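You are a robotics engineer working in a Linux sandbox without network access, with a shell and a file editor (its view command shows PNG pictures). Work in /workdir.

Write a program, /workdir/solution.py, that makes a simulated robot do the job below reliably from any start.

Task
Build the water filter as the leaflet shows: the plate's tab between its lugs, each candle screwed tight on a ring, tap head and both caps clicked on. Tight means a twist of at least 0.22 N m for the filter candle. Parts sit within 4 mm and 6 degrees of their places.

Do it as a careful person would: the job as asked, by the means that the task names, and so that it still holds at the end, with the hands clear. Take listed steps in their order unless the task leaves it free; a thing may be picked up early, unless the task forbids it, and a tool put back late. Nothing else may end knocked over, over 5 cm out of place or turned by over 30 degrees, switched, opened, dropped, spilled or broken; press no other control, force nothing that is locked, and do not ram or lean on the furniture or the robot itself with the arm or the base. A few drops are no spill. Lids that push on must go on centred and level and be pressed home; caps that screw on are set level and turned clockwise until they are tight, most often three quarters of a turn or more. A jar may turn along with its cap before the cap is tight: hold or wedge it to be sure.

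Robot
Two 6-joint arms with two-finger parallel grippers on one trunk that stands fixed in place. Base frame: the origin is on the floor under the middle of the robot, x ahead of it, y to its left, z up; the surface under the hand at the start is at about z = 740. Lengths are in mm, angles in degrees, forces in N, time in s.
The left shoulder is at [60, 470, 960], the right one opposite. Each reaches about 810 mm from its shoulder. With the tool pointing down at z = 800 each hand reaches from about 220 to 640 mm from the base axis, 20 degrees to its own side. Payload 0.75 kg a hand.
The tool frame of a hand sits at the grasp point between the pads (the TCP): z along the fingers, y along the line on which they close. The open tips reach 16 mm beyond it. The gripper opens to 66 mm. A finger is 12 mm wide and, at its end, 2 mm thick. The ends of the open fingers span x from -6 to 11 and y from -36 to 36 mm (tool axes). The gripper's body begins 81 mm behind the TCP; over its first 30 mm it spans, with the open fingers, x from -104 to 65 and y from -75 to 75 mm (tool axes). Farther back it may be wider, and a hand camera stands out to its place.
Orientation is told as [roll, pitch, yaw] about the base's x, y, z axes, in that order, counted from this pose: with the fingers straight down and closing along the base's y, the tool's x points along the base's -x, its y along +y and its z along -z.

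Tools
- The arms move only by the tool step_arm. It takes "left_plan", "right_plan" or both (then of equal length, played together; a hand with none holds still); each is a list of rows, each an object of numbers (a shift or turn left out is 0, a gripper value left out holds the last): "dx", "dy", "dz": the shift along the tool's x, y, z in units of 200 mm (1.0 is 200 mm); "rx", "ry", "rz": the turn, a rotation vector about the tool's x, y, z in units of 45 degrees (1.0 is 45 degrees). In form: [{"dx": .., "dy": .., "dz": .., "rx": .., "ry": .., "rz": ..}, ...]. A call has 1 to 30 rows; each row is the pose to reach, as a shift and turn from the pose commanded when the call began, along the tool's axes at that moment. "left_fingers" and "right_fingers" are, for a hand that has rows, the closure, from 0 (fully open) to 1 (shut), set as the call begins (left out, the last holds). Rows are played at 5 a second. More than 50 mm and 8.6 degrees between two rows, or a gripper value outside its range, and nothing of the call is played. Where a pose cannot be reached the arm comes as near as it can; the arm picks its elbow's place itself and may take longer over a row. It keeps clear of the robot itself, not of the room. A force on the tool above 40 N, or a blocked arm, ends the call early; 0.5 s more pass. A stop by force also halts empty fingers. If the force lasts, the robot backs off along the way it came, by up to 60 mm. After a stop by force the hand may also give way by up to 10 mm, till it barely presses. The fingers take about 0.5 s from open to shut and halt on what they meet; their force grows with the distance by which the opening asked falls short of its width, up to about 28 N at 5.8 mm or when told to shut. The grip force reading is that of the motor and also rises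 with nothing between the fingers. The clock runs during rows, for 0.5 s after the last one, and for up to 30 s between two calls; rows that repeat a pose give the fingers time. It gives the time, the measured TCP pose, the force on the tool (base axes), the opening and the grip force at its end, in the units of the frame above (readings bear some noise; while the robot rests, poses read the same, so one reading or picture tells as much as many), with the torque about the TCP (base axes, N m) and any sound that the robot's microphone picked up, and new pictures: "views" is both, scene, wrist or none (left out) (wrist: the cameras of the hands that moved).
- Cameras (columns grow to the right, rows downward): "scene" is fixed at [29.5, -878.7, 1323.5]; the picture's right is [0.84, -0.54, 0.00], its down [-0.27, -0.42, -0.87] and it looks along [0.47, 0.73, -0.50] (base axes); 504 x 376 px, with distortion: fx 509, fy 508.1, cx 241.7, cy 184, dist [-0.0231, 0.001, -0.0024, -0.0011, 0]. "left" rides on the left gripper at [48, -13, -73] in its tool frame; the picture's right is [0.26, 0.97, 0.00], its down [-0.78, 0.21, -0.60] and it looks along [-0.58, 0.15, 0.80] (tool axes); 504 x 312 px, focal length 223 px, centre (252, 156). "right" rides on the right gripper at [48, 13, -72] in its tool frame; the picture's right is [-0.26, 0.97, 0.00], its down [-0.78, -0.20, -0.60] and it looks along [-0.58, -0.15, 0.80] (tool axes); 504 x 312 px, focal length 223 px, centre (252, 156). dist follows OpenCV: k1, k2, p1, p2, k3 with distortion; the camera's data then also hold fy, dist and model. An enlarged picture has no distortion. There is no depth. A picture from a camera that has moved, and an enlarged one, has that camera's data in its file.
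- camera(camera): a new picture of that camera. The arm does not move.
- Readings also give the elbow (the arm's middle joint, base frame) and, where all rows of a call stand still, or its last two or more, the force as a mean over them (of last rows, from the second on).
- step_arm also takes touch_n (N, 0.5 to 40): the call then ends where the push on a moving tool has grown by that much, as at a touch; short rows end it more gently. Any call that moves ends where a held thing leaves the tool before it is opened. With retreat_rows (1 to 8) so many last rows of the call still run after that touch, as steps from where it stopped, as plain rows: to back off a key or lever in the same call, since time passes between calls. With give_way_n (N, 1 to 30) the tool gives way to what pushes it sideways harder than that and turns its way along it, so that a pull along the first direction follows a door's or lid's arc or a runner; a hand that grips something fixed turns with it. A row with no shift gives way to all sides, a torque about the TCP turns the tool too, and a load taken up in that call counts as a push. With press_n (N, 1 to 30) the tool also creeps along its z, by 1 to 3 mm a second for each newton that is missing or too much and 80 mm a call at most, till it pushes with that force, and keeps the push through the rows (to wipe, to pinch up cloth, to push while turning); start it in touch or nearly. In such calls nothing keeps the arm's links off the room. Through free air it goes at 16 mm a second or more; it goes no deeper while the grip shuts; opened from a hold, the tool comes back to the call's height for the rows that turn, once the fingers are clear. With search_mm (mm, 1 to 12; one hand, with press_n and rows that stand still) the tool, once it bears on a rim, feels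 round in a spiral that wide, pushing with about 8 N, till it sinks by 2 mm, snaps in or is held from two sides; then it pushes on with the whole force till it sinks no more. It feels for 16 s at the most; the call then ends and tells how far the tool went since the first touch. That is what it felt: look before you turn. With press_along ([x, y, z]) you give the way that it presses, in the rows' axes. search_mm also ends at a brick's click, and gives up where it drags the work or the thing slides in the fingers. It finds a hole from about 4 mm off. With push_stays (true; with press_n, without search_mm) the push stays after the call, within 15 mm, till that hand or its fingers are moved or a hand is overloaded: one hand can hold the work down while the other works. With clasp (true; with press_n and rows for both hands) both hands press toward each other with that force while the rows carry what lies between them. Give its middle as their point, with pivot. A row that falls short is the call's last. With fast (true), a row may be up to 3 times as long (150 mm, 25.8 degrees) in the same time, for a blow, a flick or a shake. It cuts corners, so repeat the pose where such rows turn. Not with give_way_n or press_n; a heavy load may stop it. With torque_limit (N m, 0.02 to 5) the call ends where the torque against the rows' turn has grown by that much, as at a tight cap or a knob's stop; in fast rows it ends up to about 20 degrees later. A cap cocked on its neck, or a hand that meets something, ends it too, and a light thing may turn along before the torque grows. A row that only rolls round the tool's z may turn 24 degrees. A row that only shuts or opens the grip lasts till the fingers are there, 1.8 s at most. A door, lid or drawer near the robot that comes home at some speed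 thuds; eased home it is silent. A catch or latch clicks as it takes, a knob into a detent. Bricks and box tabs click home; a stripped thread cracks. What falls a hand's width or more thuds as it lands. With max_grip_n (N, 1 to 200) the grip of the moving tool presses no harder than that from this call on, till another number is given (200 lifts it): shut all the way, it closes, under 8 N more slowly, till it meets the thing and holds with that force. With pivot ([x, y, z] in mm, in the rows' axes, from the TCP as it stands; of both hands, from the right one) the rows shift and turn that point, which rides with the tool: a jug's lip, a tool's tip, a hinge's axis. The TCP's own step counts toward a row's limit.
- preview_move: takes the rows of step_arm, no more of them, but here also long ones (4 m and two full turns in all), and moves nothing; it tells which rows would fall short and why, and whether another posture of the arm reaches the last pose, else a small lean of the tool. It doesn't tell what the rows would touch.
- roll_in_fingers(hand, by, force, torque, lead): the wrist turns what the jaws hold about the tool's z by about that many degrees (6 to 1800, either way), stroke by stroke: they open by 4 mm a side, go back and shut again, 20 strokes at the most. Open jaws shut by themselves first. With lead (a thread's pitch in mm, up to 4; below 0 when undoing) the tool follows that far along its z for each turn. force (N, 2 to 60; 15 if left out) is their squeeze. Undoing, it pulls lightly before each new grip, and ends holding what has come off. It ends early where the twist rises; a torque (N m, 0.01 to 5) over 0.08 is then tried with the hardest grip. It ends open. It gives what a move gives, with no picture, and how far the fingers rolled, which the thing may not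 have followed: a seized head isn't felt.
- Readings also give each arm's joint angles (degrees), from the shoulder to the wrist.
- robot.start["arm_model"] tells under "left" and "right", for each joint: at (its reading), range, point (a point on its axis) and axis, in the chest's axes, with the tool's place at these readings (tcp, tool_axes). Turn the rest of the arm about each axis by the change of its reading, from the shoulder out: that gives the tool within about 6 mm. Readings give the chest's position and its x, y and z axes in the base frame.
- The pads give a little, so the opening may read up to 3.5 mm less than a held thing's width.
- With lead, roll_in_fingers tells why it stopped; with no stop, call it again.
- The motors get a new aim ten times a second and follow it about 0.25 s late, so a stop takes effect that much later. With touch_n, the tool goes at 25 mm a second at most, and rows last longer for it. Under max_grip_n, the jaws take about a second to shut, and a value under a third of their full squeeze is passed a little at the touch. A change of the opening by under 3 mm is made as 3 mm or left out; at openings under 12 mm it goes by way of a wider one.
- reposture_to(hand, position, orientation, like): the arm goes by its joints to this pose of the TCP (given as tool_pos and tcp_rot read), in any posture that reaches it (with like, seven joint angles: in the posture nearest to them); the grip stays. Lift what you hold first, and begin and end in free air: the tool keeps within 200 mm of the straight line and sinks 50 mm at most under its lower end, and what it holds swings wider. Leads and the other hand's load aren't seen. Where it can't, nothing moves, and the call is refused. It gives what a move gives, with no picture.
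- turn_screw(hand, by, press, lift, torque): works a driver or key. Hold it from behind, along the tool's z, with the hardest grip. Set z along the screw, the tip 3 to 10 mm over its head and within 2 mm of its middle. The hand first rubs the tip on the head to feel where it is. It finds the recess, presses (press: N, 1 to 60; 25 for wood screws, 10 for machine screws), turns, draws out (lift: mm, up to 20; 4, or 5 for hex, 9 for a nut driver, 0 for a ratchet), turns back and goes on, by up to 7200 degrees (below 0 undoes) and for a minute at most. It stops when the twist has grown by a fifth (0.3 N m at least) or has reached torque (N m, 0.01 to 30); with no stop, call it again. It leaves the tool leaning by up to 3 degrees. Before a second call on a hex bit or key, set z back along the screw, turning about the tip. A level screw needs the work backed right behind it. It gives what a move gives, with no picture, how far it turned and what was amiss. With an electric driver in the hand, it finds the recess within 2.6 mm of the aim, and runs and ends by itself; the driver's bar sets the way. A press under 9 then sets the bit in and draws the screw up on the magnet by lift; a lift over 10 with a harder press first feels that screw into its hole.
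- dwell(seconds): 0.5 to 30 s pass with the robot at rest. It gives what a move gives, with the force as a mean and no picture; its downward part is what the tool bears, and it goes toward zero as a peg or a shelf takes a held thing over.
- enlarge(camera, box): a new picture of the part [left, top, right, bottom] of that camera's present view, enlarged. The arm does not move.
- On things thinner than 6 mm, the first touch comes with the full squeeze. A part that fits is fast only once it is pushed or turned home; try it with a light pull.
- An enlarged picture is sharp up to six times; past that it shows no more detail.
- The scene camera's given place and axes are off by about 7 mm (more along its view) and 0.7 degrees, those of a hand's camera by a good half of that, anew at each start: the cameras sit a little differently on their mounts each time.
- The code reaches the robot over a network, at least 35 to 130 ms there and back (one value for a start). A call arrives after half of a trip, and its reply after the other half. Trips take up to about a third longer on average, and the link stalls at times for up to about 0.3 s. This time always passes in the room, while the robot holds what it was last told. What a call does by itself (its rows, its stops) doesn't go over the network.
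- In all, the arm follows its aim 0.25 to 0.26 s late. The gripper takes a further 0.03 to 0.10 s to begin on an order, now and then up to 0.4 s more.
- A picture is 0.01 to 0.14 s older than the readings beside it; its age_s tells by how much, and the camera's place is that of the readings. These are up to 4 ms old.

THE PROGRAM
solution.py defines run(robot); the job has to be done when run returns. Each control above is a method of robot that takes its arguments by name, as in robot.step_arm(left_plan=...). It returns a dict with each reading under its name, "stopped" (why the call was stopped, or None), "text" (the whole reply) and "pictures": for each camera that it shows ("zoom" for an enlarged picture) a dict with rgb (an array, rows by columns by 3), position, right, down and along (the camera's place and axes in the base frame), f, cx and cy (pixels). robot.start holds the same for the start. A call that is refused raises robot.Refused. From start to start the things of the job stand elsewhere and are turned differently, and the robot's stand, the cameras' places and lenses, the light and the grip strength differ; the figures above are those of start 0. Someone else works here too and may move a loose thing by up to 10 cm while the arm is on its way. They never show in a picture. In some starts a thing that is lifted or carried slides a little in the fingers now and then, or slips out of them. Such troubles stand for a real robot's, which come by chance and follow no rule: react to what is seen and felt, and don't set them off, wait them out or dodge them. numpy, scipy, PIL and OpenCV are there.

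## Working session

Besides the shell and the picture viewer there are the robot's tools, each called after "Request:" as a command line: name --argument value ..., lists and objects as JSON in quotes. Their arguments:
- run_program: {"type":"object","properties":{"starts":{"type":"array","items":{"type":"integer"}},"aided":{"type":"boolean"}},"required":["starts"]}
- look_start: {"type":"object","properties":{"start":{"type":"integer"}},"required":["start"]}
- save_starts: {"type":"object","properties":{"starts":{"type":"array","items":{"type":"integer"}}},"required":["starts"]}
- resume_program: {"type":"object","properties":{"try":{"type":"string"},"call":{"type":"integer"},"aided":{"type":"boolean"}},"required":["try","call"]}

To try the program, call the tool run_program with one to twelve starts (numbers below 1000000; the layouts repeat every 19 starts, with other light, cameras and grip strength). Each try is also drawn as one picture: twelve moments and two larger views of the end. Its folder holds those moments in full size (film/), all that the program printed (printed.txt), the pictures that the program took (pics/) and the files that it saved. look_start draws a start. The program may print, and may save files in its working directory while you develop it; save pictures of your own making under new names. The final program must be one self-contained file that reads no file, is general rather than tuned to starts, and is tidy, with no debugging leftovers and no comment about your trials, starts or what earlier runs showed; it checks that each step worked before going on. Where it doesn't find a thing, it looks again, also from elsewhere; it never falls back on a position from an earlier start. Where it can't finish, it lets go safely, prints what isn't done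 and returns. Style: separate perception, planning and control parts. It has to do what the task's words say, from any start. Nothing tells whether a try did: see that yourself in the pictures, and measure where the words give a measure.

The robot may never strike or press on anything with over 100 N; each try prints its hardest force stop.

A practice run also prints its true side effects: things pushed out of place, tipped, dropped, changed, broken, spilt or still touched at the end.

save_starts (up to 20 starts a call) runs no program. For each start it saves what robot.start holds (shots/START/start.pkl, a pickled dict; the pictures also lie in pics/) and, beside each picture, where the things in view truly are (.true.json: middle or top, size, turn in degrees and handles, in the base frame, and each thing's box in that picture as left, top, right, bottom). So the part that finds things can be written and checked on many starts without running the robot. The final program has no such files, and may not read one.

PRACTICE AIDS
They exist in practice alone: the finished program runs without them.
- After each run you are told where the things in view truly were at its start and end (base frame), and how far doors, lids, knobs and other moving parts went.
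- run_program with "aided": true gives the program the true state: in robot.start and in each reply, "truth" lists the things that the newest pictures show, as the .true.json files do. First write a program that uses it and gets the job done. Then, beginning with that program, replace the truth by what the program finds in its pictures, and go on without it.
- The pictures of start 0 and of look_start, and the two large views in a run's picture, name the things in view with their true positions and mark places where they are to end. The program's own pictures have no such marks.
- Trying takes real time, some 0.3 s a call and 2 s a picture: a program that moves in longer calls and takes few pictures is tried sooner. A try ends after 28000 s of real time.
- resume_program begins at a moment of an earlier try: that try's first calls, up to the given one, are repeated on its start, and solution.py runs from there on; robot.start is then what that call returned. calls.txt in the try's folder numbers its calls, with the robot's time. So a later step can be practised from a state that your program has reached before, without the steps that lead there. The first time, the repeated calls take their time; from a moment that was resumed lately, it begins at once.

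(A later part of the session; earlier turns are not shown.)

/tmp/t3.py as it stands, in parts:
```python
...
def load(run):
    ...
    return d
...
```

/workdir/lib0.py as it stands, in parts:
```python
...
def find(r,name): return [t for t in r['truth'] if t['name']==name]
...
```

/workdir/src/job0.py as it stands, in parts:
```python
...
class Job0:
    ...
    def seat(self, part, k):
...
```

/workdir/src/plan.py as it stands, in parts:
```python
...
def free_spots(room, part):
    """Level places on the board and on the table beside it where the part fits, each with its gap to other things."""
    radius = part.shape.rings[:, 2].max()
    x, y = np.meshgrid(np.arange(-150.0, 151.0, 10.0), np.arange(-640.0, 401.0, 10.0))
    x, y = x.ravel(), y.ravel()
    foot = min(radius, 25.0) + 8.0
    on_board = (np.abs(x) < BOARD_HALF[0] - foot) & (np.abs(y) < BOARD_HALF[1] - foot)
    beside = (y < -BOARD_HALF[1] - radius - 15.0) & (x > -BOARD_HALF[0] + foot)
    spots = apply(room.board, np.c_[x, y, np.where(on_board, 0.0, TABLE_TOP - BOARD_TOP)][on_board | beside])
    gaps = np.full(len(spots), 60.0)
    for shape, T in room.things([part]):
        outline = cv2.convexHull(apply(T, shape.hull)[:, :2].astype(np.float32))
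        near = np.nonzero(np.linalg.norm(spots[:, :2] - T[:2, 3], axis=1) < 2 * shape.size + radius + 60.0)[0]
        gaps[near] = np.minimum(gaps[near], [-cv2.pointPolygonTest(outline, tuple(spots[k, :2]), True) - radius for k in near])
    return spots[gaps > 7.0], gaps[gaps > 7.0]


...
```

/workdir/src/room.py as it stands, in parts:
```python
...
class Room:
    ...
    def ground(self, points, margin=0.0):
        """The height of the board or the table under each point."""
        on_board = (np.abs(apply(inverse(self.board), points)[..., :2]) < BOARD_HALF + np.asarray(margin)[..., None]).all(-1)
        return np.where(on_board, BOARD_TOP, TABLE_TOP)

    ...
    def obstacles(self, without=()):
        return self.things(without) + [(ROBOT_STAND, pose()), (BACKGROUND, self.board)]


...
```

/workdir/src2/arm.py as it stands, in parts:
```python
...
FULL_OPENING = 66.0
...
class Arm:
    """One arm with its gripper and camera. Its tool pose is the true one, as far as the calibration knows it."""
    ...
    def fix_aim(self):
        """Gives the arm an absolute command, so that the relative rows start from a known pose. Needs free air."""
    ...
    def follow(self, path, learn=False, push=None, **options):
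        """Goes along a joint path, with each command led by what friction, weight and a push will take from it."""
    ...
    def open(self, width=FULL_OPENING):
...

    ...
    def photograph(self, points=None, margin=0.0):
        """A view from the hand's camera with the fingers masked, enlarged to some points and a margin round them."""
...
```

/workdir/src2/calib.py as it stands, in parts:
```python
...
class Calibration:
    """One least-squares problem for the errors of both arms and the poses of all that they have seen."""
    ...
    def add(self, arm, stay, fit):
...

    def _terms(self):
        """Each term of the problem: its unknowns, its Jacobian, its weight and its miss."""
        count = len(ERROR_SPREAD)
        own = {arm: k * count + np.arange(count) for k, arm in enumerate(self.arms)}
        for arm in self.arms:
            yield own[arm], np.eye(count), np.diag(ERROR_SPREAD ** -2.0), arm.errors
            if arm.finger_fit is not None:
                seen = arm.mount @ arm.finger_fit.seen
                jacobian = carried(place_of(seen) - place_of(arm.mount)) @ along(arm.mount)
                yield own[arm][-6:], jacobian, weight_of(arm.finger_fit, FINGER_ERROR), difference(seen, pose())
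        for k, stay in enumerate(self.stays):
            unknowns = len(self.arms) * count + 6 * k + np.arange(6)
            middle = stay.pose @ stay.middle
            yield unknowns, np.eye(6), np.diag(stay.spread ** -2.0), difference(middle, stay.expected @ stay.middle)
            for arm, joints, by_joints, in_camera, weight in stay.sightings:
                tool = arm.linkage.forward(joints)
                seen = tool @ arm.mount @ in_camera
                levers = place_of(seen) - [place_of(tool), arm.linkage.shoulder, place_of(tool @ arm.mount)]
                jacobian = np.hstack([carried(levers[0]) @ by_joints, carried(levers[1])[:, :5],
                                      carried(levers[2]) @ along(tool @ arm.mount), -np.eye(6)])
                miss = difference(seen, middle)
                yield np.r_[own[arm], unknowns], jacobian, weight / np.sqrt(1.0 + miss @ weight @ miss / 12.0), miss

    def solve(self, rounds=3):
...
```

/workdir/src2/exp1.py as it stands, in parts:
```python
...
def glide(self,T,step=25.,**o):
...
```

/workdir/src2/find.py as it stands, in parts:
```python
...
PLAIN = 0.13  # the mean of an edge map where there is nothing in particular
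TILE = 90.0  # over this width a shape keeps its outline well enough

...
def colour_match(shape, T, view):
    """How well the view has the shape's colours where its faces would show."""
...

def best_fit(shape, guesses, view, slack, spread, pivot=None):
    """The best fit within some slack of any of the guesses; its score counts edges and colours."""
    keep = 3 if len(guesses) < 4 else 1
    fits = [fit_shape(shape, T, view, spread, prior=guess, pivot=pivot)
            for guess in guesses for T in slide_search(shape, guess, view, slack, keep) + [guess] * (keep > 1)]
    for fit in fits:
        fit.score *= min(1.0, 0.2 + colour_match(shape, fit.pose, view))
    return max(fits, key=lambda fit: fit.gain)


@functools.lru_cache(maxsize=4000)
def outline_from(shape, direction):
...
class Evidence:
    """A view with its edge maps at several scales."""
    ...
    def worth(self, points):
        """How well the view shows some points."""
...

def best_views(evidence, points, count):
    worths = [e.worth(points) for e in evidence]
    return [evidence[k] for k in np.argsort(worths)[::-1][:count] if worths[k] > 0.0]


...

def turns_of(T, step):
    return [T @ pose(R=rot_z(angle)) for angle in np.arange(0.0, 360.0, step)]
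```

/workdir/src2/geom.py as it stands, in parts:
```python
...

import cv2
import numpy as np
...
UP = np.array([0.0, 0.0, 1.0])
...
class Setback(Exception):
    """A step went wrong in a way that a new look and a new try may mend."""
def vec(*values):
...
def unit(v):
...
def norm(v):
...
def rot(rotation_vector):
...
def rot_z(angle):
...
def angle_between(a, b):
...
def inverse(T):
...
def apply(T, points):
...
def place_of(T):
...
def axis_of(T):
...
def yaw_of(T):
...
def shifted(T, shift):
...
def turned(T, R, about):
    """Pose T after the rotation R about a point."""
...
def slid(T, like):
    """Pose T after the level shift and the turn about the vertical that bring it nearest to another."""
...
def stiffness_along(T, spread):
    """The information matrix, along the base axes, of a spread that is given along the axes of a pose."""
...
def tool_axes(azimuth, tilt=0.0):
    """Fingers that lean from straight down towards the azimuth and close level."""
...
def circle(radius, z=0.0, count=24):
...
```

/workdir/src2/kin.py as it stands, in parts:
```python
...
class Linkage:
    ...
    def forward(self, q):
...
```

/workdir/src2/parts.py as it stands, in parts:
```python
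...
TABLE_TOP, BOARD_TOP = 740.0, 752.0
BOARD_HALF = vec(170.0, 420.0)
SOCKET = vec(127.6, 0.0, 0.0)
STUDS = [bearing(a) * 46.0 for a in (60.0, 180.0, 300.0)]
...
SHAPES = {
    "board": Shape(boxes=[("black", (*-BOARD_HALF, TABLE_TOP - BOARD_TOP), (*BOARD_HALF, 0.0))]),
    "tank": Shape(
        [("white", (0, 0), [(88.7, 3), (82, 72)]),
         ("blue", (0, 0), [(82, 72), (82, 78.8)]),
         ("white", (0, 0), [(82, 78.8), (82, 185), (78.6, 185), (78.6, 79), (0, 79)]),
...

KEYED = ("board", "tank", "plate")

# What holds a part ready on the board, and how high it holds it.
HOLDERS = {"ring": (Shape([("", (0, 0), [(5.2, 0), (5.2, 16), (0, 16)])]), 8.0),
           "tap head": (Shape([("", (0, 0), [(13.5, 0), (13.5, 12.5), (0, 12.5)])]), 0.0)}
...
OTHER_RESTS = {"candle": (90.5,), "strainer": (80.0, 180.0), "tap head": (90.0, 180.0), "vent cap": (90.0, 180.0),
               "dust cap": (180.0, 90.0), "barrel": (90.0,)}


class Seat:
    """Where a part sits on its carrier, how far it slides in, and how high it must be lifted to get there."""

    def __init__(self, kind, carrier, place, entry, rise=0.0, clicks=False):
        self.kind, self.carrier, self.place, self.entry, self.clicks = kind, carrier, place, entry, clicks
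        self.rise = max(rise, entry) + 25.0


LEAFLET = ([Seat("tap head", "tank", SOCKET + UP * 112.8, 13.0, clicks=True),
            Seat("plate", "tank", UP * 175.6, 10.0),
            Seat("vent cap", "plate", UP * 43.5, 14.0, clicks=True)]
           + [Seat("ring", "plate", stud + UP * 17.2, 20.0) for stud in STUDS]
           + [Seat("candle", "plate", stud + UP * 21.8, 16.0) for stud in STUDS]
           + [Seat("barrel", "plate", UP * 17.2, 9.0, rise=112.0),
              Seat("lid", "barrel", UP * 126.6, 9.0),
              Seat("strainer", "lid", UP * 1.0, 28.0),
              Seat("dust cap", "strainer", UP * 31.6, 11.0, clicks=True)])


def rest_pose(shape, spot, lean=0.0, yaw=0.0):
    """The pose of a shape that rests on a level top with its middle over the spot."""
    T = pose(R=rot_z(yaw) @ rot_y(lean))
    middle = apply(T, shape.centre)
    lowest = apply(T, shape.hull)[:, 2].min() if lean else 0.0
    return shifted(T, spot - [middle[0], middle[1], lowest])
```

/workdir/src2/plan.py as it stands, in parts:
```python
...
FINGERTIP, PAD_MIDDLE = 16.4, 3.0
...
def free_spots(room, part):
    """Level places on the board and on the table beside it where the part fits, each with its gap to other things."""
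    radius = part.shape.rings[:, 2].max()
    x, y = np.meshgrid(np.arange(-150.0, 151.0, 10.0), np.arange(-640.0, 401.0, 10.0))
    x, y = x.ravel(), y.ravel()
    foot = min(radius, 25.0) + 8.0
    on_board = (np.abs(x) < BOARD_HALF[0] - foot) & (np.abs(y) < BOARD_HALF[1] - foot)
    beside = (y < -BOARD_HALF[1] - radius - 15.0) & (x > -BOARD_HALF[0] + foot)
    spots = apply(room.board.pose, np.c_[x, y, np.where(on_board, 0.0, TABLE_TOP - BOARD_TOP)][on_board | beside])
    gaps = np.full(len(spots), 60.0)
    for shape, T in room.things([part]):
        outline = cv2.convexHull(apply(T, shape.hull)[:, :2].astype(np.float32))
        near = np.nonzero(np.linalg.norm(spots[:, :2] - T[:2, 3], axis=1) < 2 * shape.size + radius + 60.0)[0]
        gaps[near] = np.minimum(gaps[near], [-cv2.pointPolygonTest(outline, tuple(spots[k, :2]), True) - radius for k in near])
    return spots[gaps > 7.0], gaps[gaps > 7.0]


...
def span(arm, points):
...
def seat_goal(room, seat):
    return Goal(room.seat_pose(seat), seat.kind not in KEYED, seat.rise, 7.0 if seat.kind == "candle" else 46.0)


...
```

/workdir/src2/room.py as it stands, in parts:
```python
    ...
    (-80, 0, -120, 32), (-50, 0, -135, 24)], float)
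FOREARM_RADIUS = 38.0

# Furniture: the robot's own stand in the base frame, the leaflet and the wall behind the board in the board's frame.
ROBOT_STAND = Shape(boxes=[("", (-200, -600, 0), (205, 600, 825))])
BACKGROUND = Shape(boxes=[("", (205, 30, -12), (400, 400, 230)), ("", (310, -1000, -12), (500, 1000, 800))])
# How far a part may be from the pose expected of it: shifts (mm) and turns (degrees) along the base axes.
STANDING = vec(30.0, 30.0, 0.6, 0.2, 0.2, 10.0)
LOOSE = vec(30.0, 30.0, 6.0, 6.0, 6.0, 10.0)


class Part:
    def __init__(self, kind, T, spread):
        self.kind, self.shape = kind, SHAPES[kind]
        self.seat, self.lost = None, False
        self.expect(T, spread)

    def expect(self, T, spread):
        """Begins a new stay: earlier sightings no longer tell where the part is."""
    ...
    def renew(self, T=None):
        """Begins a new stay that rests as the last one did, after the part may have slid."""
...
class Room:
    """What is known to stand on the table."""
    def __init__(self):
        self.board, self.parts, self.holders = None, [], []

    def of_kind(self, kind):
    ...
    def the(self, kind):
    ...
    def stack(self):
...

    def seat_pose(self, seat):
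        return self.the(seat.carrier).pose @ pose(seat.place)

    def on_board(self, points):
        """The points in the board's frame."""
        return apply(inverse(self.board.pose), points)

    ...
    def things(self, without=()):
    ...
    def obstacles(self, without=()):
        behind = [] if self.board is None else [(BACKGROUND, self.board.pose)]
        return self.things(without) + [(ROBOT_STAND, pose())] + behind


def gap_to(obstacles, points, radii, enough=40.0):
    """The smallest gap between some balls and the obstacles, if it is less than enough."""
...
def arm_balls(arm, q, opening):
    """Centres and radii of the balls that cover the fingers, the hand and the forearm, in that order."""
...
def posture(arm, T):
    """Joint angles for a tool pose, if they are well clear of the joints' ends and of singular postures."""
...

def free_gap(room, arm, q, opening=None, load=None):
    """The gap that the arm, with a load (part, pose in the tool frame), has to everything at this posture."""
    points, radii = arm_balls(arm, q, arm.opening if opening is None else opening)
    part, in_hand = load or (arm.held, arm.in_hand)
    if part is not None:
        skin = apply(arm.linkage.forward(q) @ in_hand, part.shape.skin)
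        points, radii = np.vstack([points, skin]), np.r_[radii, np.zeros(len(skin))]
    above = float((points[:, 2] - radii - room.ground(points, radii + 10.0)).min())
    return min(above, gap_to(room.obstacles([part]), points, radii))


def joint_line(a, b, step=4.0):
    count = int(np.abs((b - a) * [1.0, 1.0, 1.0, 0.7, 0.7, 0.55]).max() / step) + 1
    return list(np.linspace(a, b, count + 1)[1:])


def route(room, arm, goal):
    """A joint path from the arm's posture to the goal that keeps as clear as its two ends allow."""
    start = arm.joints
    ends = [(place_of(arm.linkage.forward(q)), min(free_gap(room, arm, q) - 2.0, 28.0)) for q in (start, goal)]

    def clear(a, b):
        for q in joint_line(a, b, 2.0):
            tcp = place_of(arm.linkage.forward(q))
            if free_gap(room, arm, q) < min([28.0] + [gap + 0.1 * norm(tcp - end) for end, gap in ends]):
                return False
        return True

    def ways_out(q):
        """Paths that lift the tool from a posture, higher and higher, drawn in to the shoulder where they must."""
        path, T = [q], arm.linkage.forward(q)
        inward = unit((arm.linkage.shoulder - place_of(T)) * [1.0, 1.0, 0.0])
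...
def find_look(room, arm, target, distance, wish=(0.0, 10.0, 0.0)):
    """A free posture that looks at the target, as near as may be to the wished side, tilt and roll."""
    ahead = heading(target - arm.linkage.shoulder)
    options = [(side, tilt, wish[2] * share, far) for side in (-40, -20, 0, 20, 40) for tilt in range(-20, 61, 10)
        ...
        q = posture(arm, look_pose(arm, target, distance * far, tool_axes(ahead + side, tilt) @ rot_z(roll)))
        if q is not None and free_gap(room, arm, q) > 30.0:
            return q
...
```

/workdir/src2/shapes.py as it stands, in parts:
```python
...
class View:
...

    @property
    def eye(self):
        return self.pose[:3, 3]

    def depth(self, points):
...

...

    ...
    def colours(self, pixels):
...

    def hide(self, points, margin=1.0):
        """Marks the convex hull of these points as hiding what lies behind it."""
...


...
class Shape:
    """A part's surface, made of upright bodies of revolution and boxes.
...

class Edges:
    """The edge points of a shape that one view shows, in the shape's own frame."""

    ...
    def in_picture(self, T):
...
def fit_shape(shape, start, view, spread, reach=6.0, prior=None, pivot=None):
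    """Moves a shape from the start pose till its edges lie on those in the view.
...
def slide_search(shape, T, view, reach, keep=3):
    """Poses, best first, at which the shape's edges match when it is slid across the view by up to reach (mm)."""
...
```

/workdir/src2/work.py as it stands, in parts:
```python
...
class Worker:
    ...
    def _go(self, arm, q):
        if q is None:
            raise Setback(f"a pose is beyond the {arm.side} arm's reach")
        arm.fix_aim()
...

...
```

```bash
cd /workdir
cd src2; python3 - <<'EOF'
s=open('find.py').read()
a=s.index("def best_fit"); b=s.index("@functools")
s=s[:a]+'''def best_fit(shape, guesses, view, slack, spread, pivot=None, reach=0.0):
    """The best fit within some slack (mm) of any of the guesses; its score counts edges and colours.

    reach (mm) is how far single edges may still be off when the shape as a whole has been slid into place.
    """
    keep = 3 if len(guesses) < 4 else 1
    pixels = float(np.clip(reach * view.f / view.depth(apply(guesses[0], shape.centre)), 6.0, 20.0))
    fits = [fit_shape(shape, T, view, spread, pixels, guess, pivot)
            for guess in guesses for T in slide_search(shape, guess, view, slack, keep) + [guess] * (keep > 1)]
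    for fit in fits:
        fit.score *= min(1.0, 0.2 + colour_match(shape, fit.pose, view))
    return max(fits, key=lambda fit: fit.gain)


'''+s[b:]
a=s.index("def best_views")
s=s[:a]+'''def turns_of(T, step):
    return [T @ pose(R=rot_z(angle)) for angle in np.arange(0.0, 360.0, step)]


def leaning(shape, lean, step):
    return [rest_pose(shape, np.zeros(3), lean, yaw) for yaw in np.arange(0.0, 360.0, step if lean < 180.0 else 360.0)]


class Sweep:
    """Views of the table, in which parts are looked for one after the other."""

    def __init__(self, views, ground):
        self.evidence, self.ground = [Evidence(view) for view in views], ground

    def explain(self, shape, T):
        """Takes a known thing out of the search."""
        for e in [] if shape.clear else self.evidence:
            e.view.hide(apply(T, shape.hull), 2.0)

    def _best_views(self, points, count):
        worths = [e.worth(points) for e in self.evidence]
        return [self.evidence[k] for k in np.argsort(worths)[::-1][:count] if worths[k] > 0.0]

    def candidates(self, shape, rests, middle, half, count=1, step=None, views=5, level=None):
        """The best poses, each after its score, for a shape in one of its rests within a rectangle on the table."""
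        step = step or float(np.clip(shape.size / 10.0, 2.5, 8.0))
        spots = np.stack(np.meshgrid(*[np.arange(m - h, m + h, step) for m, h in zip(middle, half)], [0.0]), -1)[:, :, 0]
        spots[..., 2] = self.ground(spots) if level is None else level
        scores, side = np.zeros((len(rests),) + spots.shape[:2]), int(TILE / step)
        for row in range(0, spots.shape[0], side):
            for column in range(0, spots.shape[1], side):
                tile = spots[row:row + side, column:column + side]
                centre = tile.mean((0, 1))
                offsets = tile.reshape(-1, 3) - centre
                for e in self._best_views(centre + (shape.hull[::7] + offsets[::29, None]).reshape(-1, 3), views):
                    votes = [e.votes(shape, shifted(rest, centre), offsets, step) for rest in rests]
                    scores[:, row:row + side, column:column + side] += np.reshape(votes, (-1,) + tile.shape[:2])
        best, found = scores.max(0), []
        for _ in range(count):
            row, column = np.unravel_index(best.argmax(), best.shape)
            found.append((float(best[row, column]), shifted(rests[scores[:, row, column].argmax()], spots[row, column])))
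            best[np.linalg.norm(spots - spots[row, column], axis=2) < 0.6 * shape.size + 6.0] = -np.inf
        return found

    def board(self, near):
        shape = SHAPES["board"]
        rests = [pose(R=rot_z(yaw)) for yaw in np.arange(-15.0, 16.0, 2.0)]
        rough = self.candidates(shape, rests, near, (260.0, 260.0), views=14, level=BOARD_TOP)[0][1]
        rests = [pose(R=rot_z(yaw_of(rough) + yaw)) for yaw in np.arange(-1.8, 1.9, 0.3)]
        return self.candidates(shape, rests, place_of(rough), (12.0, 12.0), step=2.0, views=24, level=BOARD_TOP)[0][1]

    def proposals(self, kind, shape, middle, half, count, thorough):
        """For each of the likeliest places of a part, the poses that it may have there."""
        upright = [pose()] + ([pose(UP * HOLDERS[kind][1])] if kind in HOLDERS and HOLDERS[kind][1] else [])
        leans = OTHER_RESTS.get(kind, ())
        rests = turns_of(pose(), 90.0) if kind in KEYED else list(upright)
        if leans and (thorough or kind == "candle"):
            rests += leaning(shape, leans[0], 20.0 if shape.size > 40.0 else 40.0)
        for _, T in self.candidates(shape, rests, middle, half, count):
            spot, near = apply(T, shape.centre), (0.3 * min(shape.size, 60.0) + 8.0,) * 2
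            groups = [(turns_of(pose(), 8.0) if kind in KEYED else upright, None)]
            groups += [(leaning(shape, lean, 400.0 / shape.size), None) for lean in leans if thorough or lean < 180.0]
            if kind not in KEYED and np.ptp(self.ground(spot + circle(shape.size))) > 1.0:
                groups.append((leaning(shape, TILTED[0] if shape.size > 60.0 else TILTED[1], 30.0), TABLE_TOP))
            found = [self.candidates(shape, rests, spot, near, level=level)[0] for rests, level in groups]
            best = max(score for score, _ in found)
            if best > 0.0:
                yield [T for score, T in sorted(found, key=lambda f: -f[0]) if score > 0.7 * best]
'''
s=s.replace("TILE = 90.0 ","TILTED = (8.0, 22.0)  # about how far a wide and a narrow part lean when they hang over the board's edge\nTILE = 90.0 ")
open('find.py','w').write(s)

s=open('shapes.py').read()
s=s.replace('''    def hide(self, points, margin=1.0):''','''    def hide_edges(self, shape, T, margin):
        """Masks the lines that a known thing draws in the view, lest they be taken for another's."""
        if self.depth(apply(T, shape.centre)) > 20.0:
            radius = margin * self.f / self.depth(apply(T, shape.centre))
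            for pixel in Edges(shape, T, self, count=4.0 * shape.size / margin).in_picture(T)[0]:
                cv2.circle(self.hidden, tuple(pixel.astype(int).tolist()), int(radius + 1.5), 1, -1)

    def hide(self, points, margin=1.0):''')
s=s.replace('''class Edges:
''','''def joined(placed):
    """One shape made of several, each given with its upright pose in the frame of the whole."""
    lathes = [(colour, apply(T, [*axis, 0.0])[:2], [(r, z + T[2, 3]) for r, z in profile])
              for shape, T in placed for colour, axis, profile in shape.lathes if not shape.clear]
    return Shape(lathes, [(colour, low + place_of(T), high + place_of(T)) for shape, T in placed for colour, low, high in shape.boxes])


class Edges:
''')
open('shapes.py','w').write(s)

s=open('parts.py').read()
a=s.index("class Seat"); b=s.index("def rest_pose")
s=s[:a]+'''class Seat:
    """Where a part sits on its carrier, and the heights over that place at which things happen to it.

    At entry it begins to slide in, at catch it meets its snap or thread, and at rise it clears all the rest.
    """

    def __init__(self, kind, carrier, place, entry, catch=0.0, rise=0.0):
        self.kind, self.carrier, self.place, self.entry, self.catch = kind, carrier, place, entry, catch
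        self.rise = max(rise, entry) + 25.0
        self.screws = kind == "candle"
        self.clicks = catch > 0.0 and not self.screws


LEAFLET = ([Seat("tap head", "tank", SOCKET + UP * 112.8, 13.0, catch=3.0),
            Seat("plate", "tank", UP * 175.6, 10.0),
            Seat("vent cap", "plate", UP * 45.8, 11.5, catch=3.0)]
           + [Seat("ring", "plate", stud + UP * 17.0, 20.0) for stud in STUDS]
           + [Seat("candle", "plate", stud + UP * 21.8, 16.0, catch=6.3) for stud in STUDS]
           + [Seat("barrel", "plate", UP * 17.2, 9.0, rise=112.0),
              Seat("lid", "barrel", UP * 126.6, 9.0),
              Seat("strainer", "lid", UP * 1.0, 28.0),
              Seat("dust cap", "strainer", UP * 31.6, 11.0, catch=3.0)])


'''+s[b:]
s=s.replace('''"dust cap": (180.0, 90.0), "barrel": (90.0,)}''','''"dust cap": (180.0,)}''')
s=s.replace('''HOLDERS = {"ring": (Shape([("", (0, 0), [(5.2, 0), (5.2, 16), (0, 16)])]), 8.0),''','''HOLDERS = {"ring": (Shape([("", (0, 0), [(5.2, 0), (5.2, 16), (0, 16)])]), 7.5),''')
s=s.replace('''KEYED = (''','''# The parts in the order in which they are looked for: the large ones first, as they hide the others.
INVENTORY = ["tank", "plate", "lid", "barrel"] + ["candle"] * 3 + ["ring"] * 3 + ["dust cap", "tap head", "strainer", "vent cap"]
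KEYED = (''')
open('parts.py','w').write(s)

s=open('room.py').read()
s=s.replace('''STANDING = vec(30.0, 30.0, 0.6, 0.2, 0.2, 10.0)
''','''STANDING = vec(30.0, 30.0, 0.6, 0.2, 0.2, 10.0)
SEATED = vec(30.0, 30.0, 1.0, 0.4, 0.4, 10.0)
''')
s=s.replace('''FOREARM_RADIUS = 38.0
''','''FOREARM_RADIUS = 38.0
CRUISE = 900.0  # hand and load travel above this height, which clears the loose parts even if they have been moved
''')
s=s.replace('''    def __init__(self, kind, T, spread):
        self.kind, self.shape = kind, SHAPES[kind]
        self.seat, self.lost = None, False
        self.expect(T, spread)
''','''    """A part as far as it is known. It is lost till it has been found, and has a seat once it is fitted."""

    def __init__(self, kind, T, shape=None):
        self.kind, self.shape = kind, shape or SHAPES[kind]
        self.seat, self.lost = None, True
        self.expect(T, LOOSE)
''')
s=s.replace('''    @property
    def pose(self):
''','''    def rests_like(self, T, spread):
        """Takes the height and the lean that are expected in this stay from pose T."""
        self.stay.expected, self.stay.spread = slid(T, self.pose), spread

    @property
    def pose(self):
''')
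s=s.replace('''        self.board, self.parts, self.holders = None, [], []
''','''        self.board, self.holders = None, []
        self.parts = [Part(kind, pose(UP * BOARD_TOP)) for kind in INVENTORY]
''')
s=s.replace('''    def seat_pose(self''','''    def move_stack(self, before, after, without=()):
        """Moves the filter's parts along with one of them, which has slid from one pose to another."""
        for part in self.stack():
            if part not in without:
                part.renew(slid(before, after) @ inverse(before) @ part.pose)

    def fog(self):
        """The height up to which the parts that are lost may stand anywhere."""
        return max([(part.pose[2, 3] if part.seat else BOARD_TOP) + part.shape.hull[:, 2].max()
                    for part in self.parts if part.lost], default=TABLE_TOP)

    def seat_pose(self''')
s=s.replace("inverse(self.board.pose)","inverse(self.board)").replace("(BACKGROUND, self.board.pose)","(BACKGROUND, self.board)")
a=s.index("def free_gap"); b=s.index("def joint_line")
s=s[:a]+'''def loaded_balls(arm, q, opening=None, load=None):
    """The arm's balls, and the points of a load (part, pose in the tool frame) or else of what it holds."""
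    points, radii = arm_balls(arm, q, arm.opening if opening is None else opening)
    part, in_hand = load or (arm.held, arm.in_hand)
    if part is None:
        return points, radii
    skin = apply(arm.linkage.forward(q) @ in_hand, part.shape.skin)
    return np.vstack([points, skin]), np.r_[radii, np.zeros(len(skin))]


def lowest(arm, q):
    points, radii = loaded_balls(arm, q)
    return float((points[:, 2] - radii).min())


def free_gap(room, arm, q, opening=None, load=None):
    """The gap that the arm and its load have to everything that is known, at this posture."""
    points, radii = loaded_balls(arm, q, opening, load)
    above = float((points[:, 2] - radii - room.ground(points, radii + 10.0)).min())
    return min(above, gap_to(room.obstacles([load[0] if load else arm.held]), points, radii))


'''+s[b:]
s=s.replace('''    """A joint path from the arm's posture to the goal that keeps as clear as its two ends allow."""
    start = arm.joints
''','''    """A joint path from the arm's posture to the goal that keeps as clear and as high as its two ends allow."""
    start, floor = arm.joints, max(CRUISE, room.fog() + 15.0)
''')
s=s.replace('''                return False
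        return True

    def ways_out''','''                return False
            if lowest(arm, q) < floor and min(norm((tcp - end)[:2]) for end, _ in ends) > 70.0:
                return False
        return True

    def ways_out''')
s=s.replace("if q is not None and free_gap(room, arm, q) > 30.0:","if q is not None and lowest(arm, q) > room.fog() + 20.0 and free_gap(room, arm, q) > 30.0:")
open('room.py','w').write(s)
s=open('plan.py').read()
s=s.replace("apply(room.board.pose,","apply(room.board,")
s=s.replace('''7.0 if seat.kind == "candle" else 46.0''','''7.0 if seat.screws else 46.0''')
open('plan.py','w').write(s)
EOF
cat > watch.py <<'EOF'
from haul import *
from find import *

# =============================================================================
# Perception: measuring the parts with the hands' cameras
# =============================================================================

GOOD_FIT = 0.36
UNCALIBRATED = vec(30.0, 30.0, 30.0, 5.0, 5.0, 8.0)
IN_HAND_SPREAD = vec(3.0, 0.8, 3.0, 2.0, 5.0, 2.5)


class Watcher:
    """Keeps the room's poses and the arms' calibration true to the pictures."""

    def __init__(self, room, arms):
        self.room, self.calibration = room, Calibration(arms)

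    def _prepared(self, view, arm, part):
        """The view, told what may hide the part; through a clear part the lines of other things show, too."""
        view.blockers = self.room.things([part, arm.held])
        if arm.held not in (None, part):
            view.blockers.append((arm.held.shape, view.pose @ inverse(arm.mount) @ arm.in_hand))
        for shape, T in view.blockers if part.shape.clear else ():
            view.hide_edges(shape, T, 2.0)
        return view

    def view_of(self, arm, part, T, margin):
        return self._prepared(arm.photograph(apply(T, part.shape.hull), margin), arm, part)

    def share_seen(self, arm, part, tool):
        """The share of a part's edges that the camera would show at this tool pose."""
        edges = Edges(part.shape, part.pose, self._prepared(arm.placed(arm.lens, tool), arm, part))
        return len(edges.points) / max(edges.total, 1)

    def _is_other(self, arm, part, fit):
        """Whether a fit has found another part of the same kind."""
        twins = [other for other in self.room.of_kind(part.kind) if other not in (part, arm.held) and not other.lost]
        return any(norm(other.centre - apply(fit.pose, part.shape.centre)) < 20.0 for other in twins)

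    def sight_tank(self, arm, guesses, slack):
        """The fit of the tank and of its turn in the view of an arm that may not be calibrated yet, or None."""
        tank = self.room.the("tank")
        view = self.view_of(arm, tank, guesses[0], slack + 10.0)
        fit = best_fit(tank.shape, guesses, view, slack, UNCALIBRATED)
        if len(guesses) > 1:
            fit = best_fit(tank.shape, turns_of(fit.pose, 12.0), view, 4.0, UNCALIBRATED)
        return fit if fit.score > GOOD_FIT + 0.06 else None

    def identify(self, arm, part, guesses):
        """Tells whether the part has about one of these poses, and if so takes that for its pose."""
        view = self.view_of(arm, part, guesses[0], 30.0)
        lying = [T for T in guesses if 60.0 < angle_between(axis_of(T), UP) < 120.0]
        groups = [[T] for T in guesses] + [[turned(T, rot_z(180.0), apply(T, part.shape.centre))] for T in lying]
        fits = [best_fit(part.shape, group, view, 16.0, vec(15, 15, 5, 6, 6, 8), reach=4.0) for group in groups]
        fit = max(fits, key=lambda fit: fit.gain * (1.2 if angle_between(axis_of(fit.pose), UP) < 10.0 else 1.0))
        if fit.score < GOOD_FIT + 0.04 or fit.share < 0.3 or self._is_other(arm, part, fit):
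            return False
        part.expect(fit.pose, LOOSE)
        self.calibration.add(arm, part.stay, fit)
        return True

    def measure(self, arm, part, slack=8.0, steady=3.0):
        """Looks for a part within some slack of its pose. Where it has moved more than steady, a new stay begins."""
        view = self.view_of(arm, part, part.pose, slack + 4.0)
        spread = np.r_[slack, slack, part.stay.spread[2:5] + [0.8, 0.4, 0.4], 5.0]
        fit = best_fit(part.shape, [part.pose], view, slack, spread, reach=part.stay.spread[3] / 3.0)
        if fit.score < GOOD_FIT or self._is_other(arm, part, fit):
            return False
        if norm(apply(fit.pose, part.shape.centre) - part.centre) > steady:
            part.renew(fit.pose)
        self.calibration.add(arm, part.stay, fit)
        return True

    def missing_neighbours(self, arm, point):
        """The tall parts near a point that the camera should show where they are believed to be, but does not."""
        picture, missing = arm.photograph(), []
        for part in self.room.parts:
            if part is not arm.held and not part.lost and not part.seat and part.shape.size > 50.0 \
                    and norm((part.centre - point)[:2]) < 200.0 + part.shape.size:
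                view = self._prepared(arm.placed(picture, arm.tool), arm, part)
                edges = Edges(part.shape, part.pose, view)
                if len(edges.points) > 0.6 * edges.total and \
                        best_fit(part.shape, [part.pose], view, 10.0, STANDING).score < GOOD_FIT - 0.06:
                    missing.append(part)
        return missing

    def measure_in_hand(self, arm):
        """Finds how the held part lies between the fingers."""
        part = arm.held
        view = self.view_of(arm, part, arm.tool @ arm.in_hand, 10.0)
        tool = arm.tool
        T = tool @ arm.in_hand
        stiffness = stiffness_along(tool, IN_HAND_SPREAD)
        pads = apply(tool, [PAD_MIDDLE, 0.0, 6.0])
        fit = best_fit(part.shape, [T], view, 4.0, stiffness, apply(inverse(T), pads))
        if fit.score < GOOD_FIT + 0.08:
            slips = [shifted(turned(T, rot(tool[:3, 1] * angle), pads), -UP * sink)
                     for angle in (0, -10, 10, -22, 22, -36, 36) for sink in (0.0, 7.0)]
            other = best_fit(part.shape, slips, view, 12.0, stiffness, apply(inverse(T), pads))
            fit = other if other.score > fit.score + 0.08 else fit
        if fit.score > GOOD_FIT - 0.06:
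            arm.in_hand = inverse(tool) @ fit.pose
        return fit.score > GOOD_FIT - 0.06
EOF
cat > move.py <<'EOF'
from watch import *

# =============================================================================
# Control: moving about and looking
# =============================================================================

# Sides, tilts and rolls of the looks at the tank that bring out an arm's errors.
CALIBRATION_LOOKS = [(0, 10, 0), (-30, 20, 70), (30, 30, -70), (20, 10, 130), (-20, 10, -130)]
TWO_SIDES = [(-20.0, 10.0, 50.0), (20.0, 10.0, -50.0)]
TABLE_MIDDLE, TABLE_HALF = vec(500.0, 0.0, BOARD_TOP), (260.0, 620.0)


class Scout:
    """The two arms as they move about and look. Only one moves at a time, while the other is parked."""

    def __init__(self, robot):
        self.left, self.right = Arm(robot, "left"), Arm(robot, "right")
        self.arms, self.room = (self.right, self.left), Room()
        self.watcher, self.parked = Watcher(self.room, self.arms), set()

    def _go(self, arm, q):
        if q is None:
            raise Setback(f"a pose is beyond the {arm.side} arm's reach")
        arm.fix_aim()
        arm.follow(route(self.room, arm, q), learn=arm.held is None)

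    def park(self, arm):
        if arm not in self.parked:
            self._go(arm, posture(arm, pose([310.0, arm.linkage.shoulder[1] * 0.9, 1110.0], tool_axes(0.0))))
            self.parked.add(arm)

    def travel(self, arm, q):
        self.park(self.left if arm is self.right else self.right)
        self.parked.discard(arm)
        self._go(arm, q)

    def look(self, arm, point, distance, wish=(0.0, 10.0, 0.0)):
        if arm.held is None and arm.opening < FULL_OPENING - 3.0:
            arm.open()
        self.travel(arm, find_look(self.room, arm, point, distance, wish))

    def arm_for(self, point):
        """The arm that is best placed to look at a point."""
        return min(self.arms, key=lambda arm: span(arm, point) + 60.0 * (arm in self.parked) + 300.0 * (arm.held is not None))

    # ----- calibrating

    def spot_tank(self, arm):
        """Finds the tank and its turn with an arm that is not calibrated yet."""
        tank = self.room.the("tank")
        for x, y in ((450.0, 0.0), (560.0, -150.0), (560.0, 150.0)):
            self.look(arm, vec(x, y, 800.0), 480.0, (0.0, 20.0, 0.0))
            sweep = Sweep([arm.photograph()], self.room.ground)
            for _, T in sweep.candidates(tank.shape, turns_of(pose(), 90.0), TABLE_MIDDLE, (240.0, 360.0), 2):
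                near_side = unit((arm.linkage.shoulder - place_of(T)) * [1.0, 1.0, 0.0]) * 50.0
                self.look(arm, apply(T, tank.shape.centre) + near_side, 380.0)
                fit = self.watcher.sight_tank(arm, turns_of(T, 90.0), 50.0)
                if fit is not None:
                    return tank.expect(slid(pose(UP * BOARD_TOP), fit.pose), STANDING)
        raise Setback("the tank is not to be seen")

    def calibrate(self, arm):
        """Looks at the tank from several sides, and at last from the first again to be sure that it kept still."""
        tank, calibration = self.room.the("tank"), self.watcher.calibration
        if not tank.stay.sightings:
            self.spot_tank(arm)
        postures = [find_look(self.room, arm, apply(tank.pose, [30.0, 0.0, 120.0]), 330.0, wish) for wish in CALIBRATION_LOOKS]
        for k, q in enumerate(postures + postures[:1]):
            self.travel(arm, q)
            fit = self.watcher.sight_tank(arm, [tank.pose], 45.0 if k < 2 else 25.0)
            if fit is None or k > 2 and norm(apply(fit.pose, tank.shape.centre) - tank.centre) > (4.0 if k > 4 else 15.0):
                calibration.forget(arm)
                tank.renew()
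                raise Setback("the tank has moved")
            calibration.add(arm, tank.stay, fit)

    # ----- searching

    def sweep(self, points, distance=350.0):
        """Looks down on each of some points."""
        views = []
        for arm in sorted(self.arms, key=lambda arm: arm in self.parked):
            for point in [point for point in points if (point[1] > 0.0) == (arm is self.left)]:
                try:
                    self.look(arm, point, distance, (0.0, 0.0, 0.0))
                    views.append(arm.photograph())
                except Setback:
                    self.back_off(arm)
        return views

    def identify(self, part, guesses):
        """Looks at a part from two sides where a search has proposed it; tells whether it is there."""
        centre = apply(guesses[0], part.shape.centre)
        arm, distance = self.arm_for(centre), max(260.0, 2.4 * part.shape.size)
        seen = 0
        for wish in TWO_SIDES + [(0.0, 0.0, 0.0)]:
            if seen < 2:
                self.look(arm, centre, distance, wish)
                seen += self.watcher.measure(arm, part, 8.0, 10.0) if seen else self.watcher.identify(arm, part, guesses)
        if seen == 2:
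            part.lost = False
            self.take_rest(part)
        return seen == 2

    def take_rest(self, part):
        """Trusts the level of the board or the table more than the pictures for a part that stands on it."""
        foot = place_of(part.pose)
        ground = float(self.room.ground(foot))
        if part.lean < 3.0 and abs(foot[2] - ground) < 3.5:
            part.rests_like(pose(UP * ground), STANDING)
            self.watcher.calibration.solve()

    def search_stack(self, views, middle, half):
        """Looks for the tank with all that has been fitted to it, as one thing."""
        room, tank = self.room, self.room.the("tank")
        whole = Part("tank", tank.pose, joined([(part.shape, inverse(tank.pose) @ part.pose) for part in room.stack()]))
        for guesses in Sweep(views, room.ground).proposals("tank", whole.shape, middle, half, 2, False):
            if self.identify(whole, guesses) and whole.lean < 8.0:
                room.move_stack(tank.pose, whole.pose, [tank])
                tank.expect(whole.stay.expected, whole.stay.spread)
                tank.stay.pose = whole.pose
                for part in room.stack():
                    part.lost = False
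                return

    def search(self, views, middle, half, thorough):
        """Looks for the lost parts within a rectangle of the table, first in some views and then from close by."""
        room = self.room
        if room.the("tank").lost:
            self.search_stack(views, middle, half)
        sweep = Sweep(views, room.ground)
        for shape, T in room.things():
            sweep.explain(shape, T)
        for kind in dict.fromkeys(INVENTORY[1:]):
            lost = [part for part in room.of_kind(kind) if part.lost and not part.seat]
            for guesses in sweep.proposals(kind, SHAPES[kind], middle, half, len(lost) + 2, thorough) if lost else ():
                if self.identify(lost[0], guesses):
                    sweep.explain(lost[0].shape, lost.pop(0).pose)
                if not lost:
                    break

    def table_points(self, ys):
        rows = (330.0, 470.0, 610.0)
        return [vec(x, y, BOARD_TOP) for k, y in enumerate(ys) for x in (rows if k % 2 else rows[::-1])]

    def survey(self):
        """Finds the board and the parts on it."""
        room = self.room
        views = self.sweep(self.table_points((110.0, 280.0, 450.0, -450.0, -280.0, -110.0)))
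        room.board = Sweep(views, room.ground).board(place_of(room.the("tank").pose))
        self.search(views, place_of(room.board), BOARD_HALF + [40.0, 110.0], False)
        self.find_lost()
        room.holders = [(HOLDERS[part.kind][0], part.stay) for part in room.parts if part.kind in HOLDERS]

    def find_lost(self):
        """Looks round the place where a lost part was last, and failing that all over the table."""
        for part in self.room.parts:
            if part.lost and not part.seat and part.centre[:2].any():
                middle = vec(*part.centre[:2], BOARD_TOP)
                self.search(self.sweep(middle + circle(90.0, count=4)), middle, (170.0, 170.0), True)
        if any(part.lost for part in self.room.parts):
            views = self.sweep(self.table_points((90.0, 260.0, 430.0, 580.0, -760.0, -600.0, -430.0, -260.0, -90.0)), 320.0)
            self.search(views, TABLE_MIDDLE - [0.0, 100.0, 0.0], (260.0, 760.0), True)
        for part in self.room.parts:
            if part.lost:
                raise Setback(f"the {part.kind} is not to be found")

    def back_off(self, arm):
        """Draws the hand back from whatever it is close to: along the fingers if it is empty, else upwards."""
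        if free_gap(self.room, arm, arm.joints) < 15.0 or not arm.aim_known:
            away = -axis_of(arm.tool) if arm.held is None else UP
            with contextlib.suppress(Setback):
                arm.glide(shifted(arm.tool, away * 35.0), step=10.0)
EOF
sed -i 's/^import cv2$/import contextlib\nimport functools\n\nimport cv2/' geom.py; sed -i '/^import functools$/d' find.py
python3 - <<'EOF'
s=open('calib.py').read()
s=s.replace('''    def _terms(self):''','''    def forget(self, arm):
        for stay in self.stays:
            stay.sightings = [sighting for sighting in stay.sightings if sighting[0] is not arm]
        self.solve()

    def _terms(self):''')
open('calib.py','w').write(s)
EOF
```

```text
(no output)
```

```bash
cd /workdir; wc -l src2/*.py; ls runs | tail -20
```

```text
   187 src2/arm.py
    78 src2/calib.py
    25 src2/dev.py
    80 src2/exp1.py
    37 src2/exp2.py
   160 src2/find.py
    41 src2/fing.py
   163 src2/geom.py
    32 src2/harness.py
   140 src2/haul.py
    64 src2/kin.py
   173 src2/move.py
    82 src2/parts.py
   215 src2/plan.py
   239 src2/room.py
   356 src2/shapes.py
   104 src2/watch.py
   236 src2/work.py
  2412 total
022_start13
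023_start18
024_start13
025_start13
025_start14
025_start5
026_start13
026_start14
026_start5
027_start13
028_start13
029_start13
030_start13
031_start13
032_start13
033_start0
033_start7
034_start0
034_start2
034_start6
```

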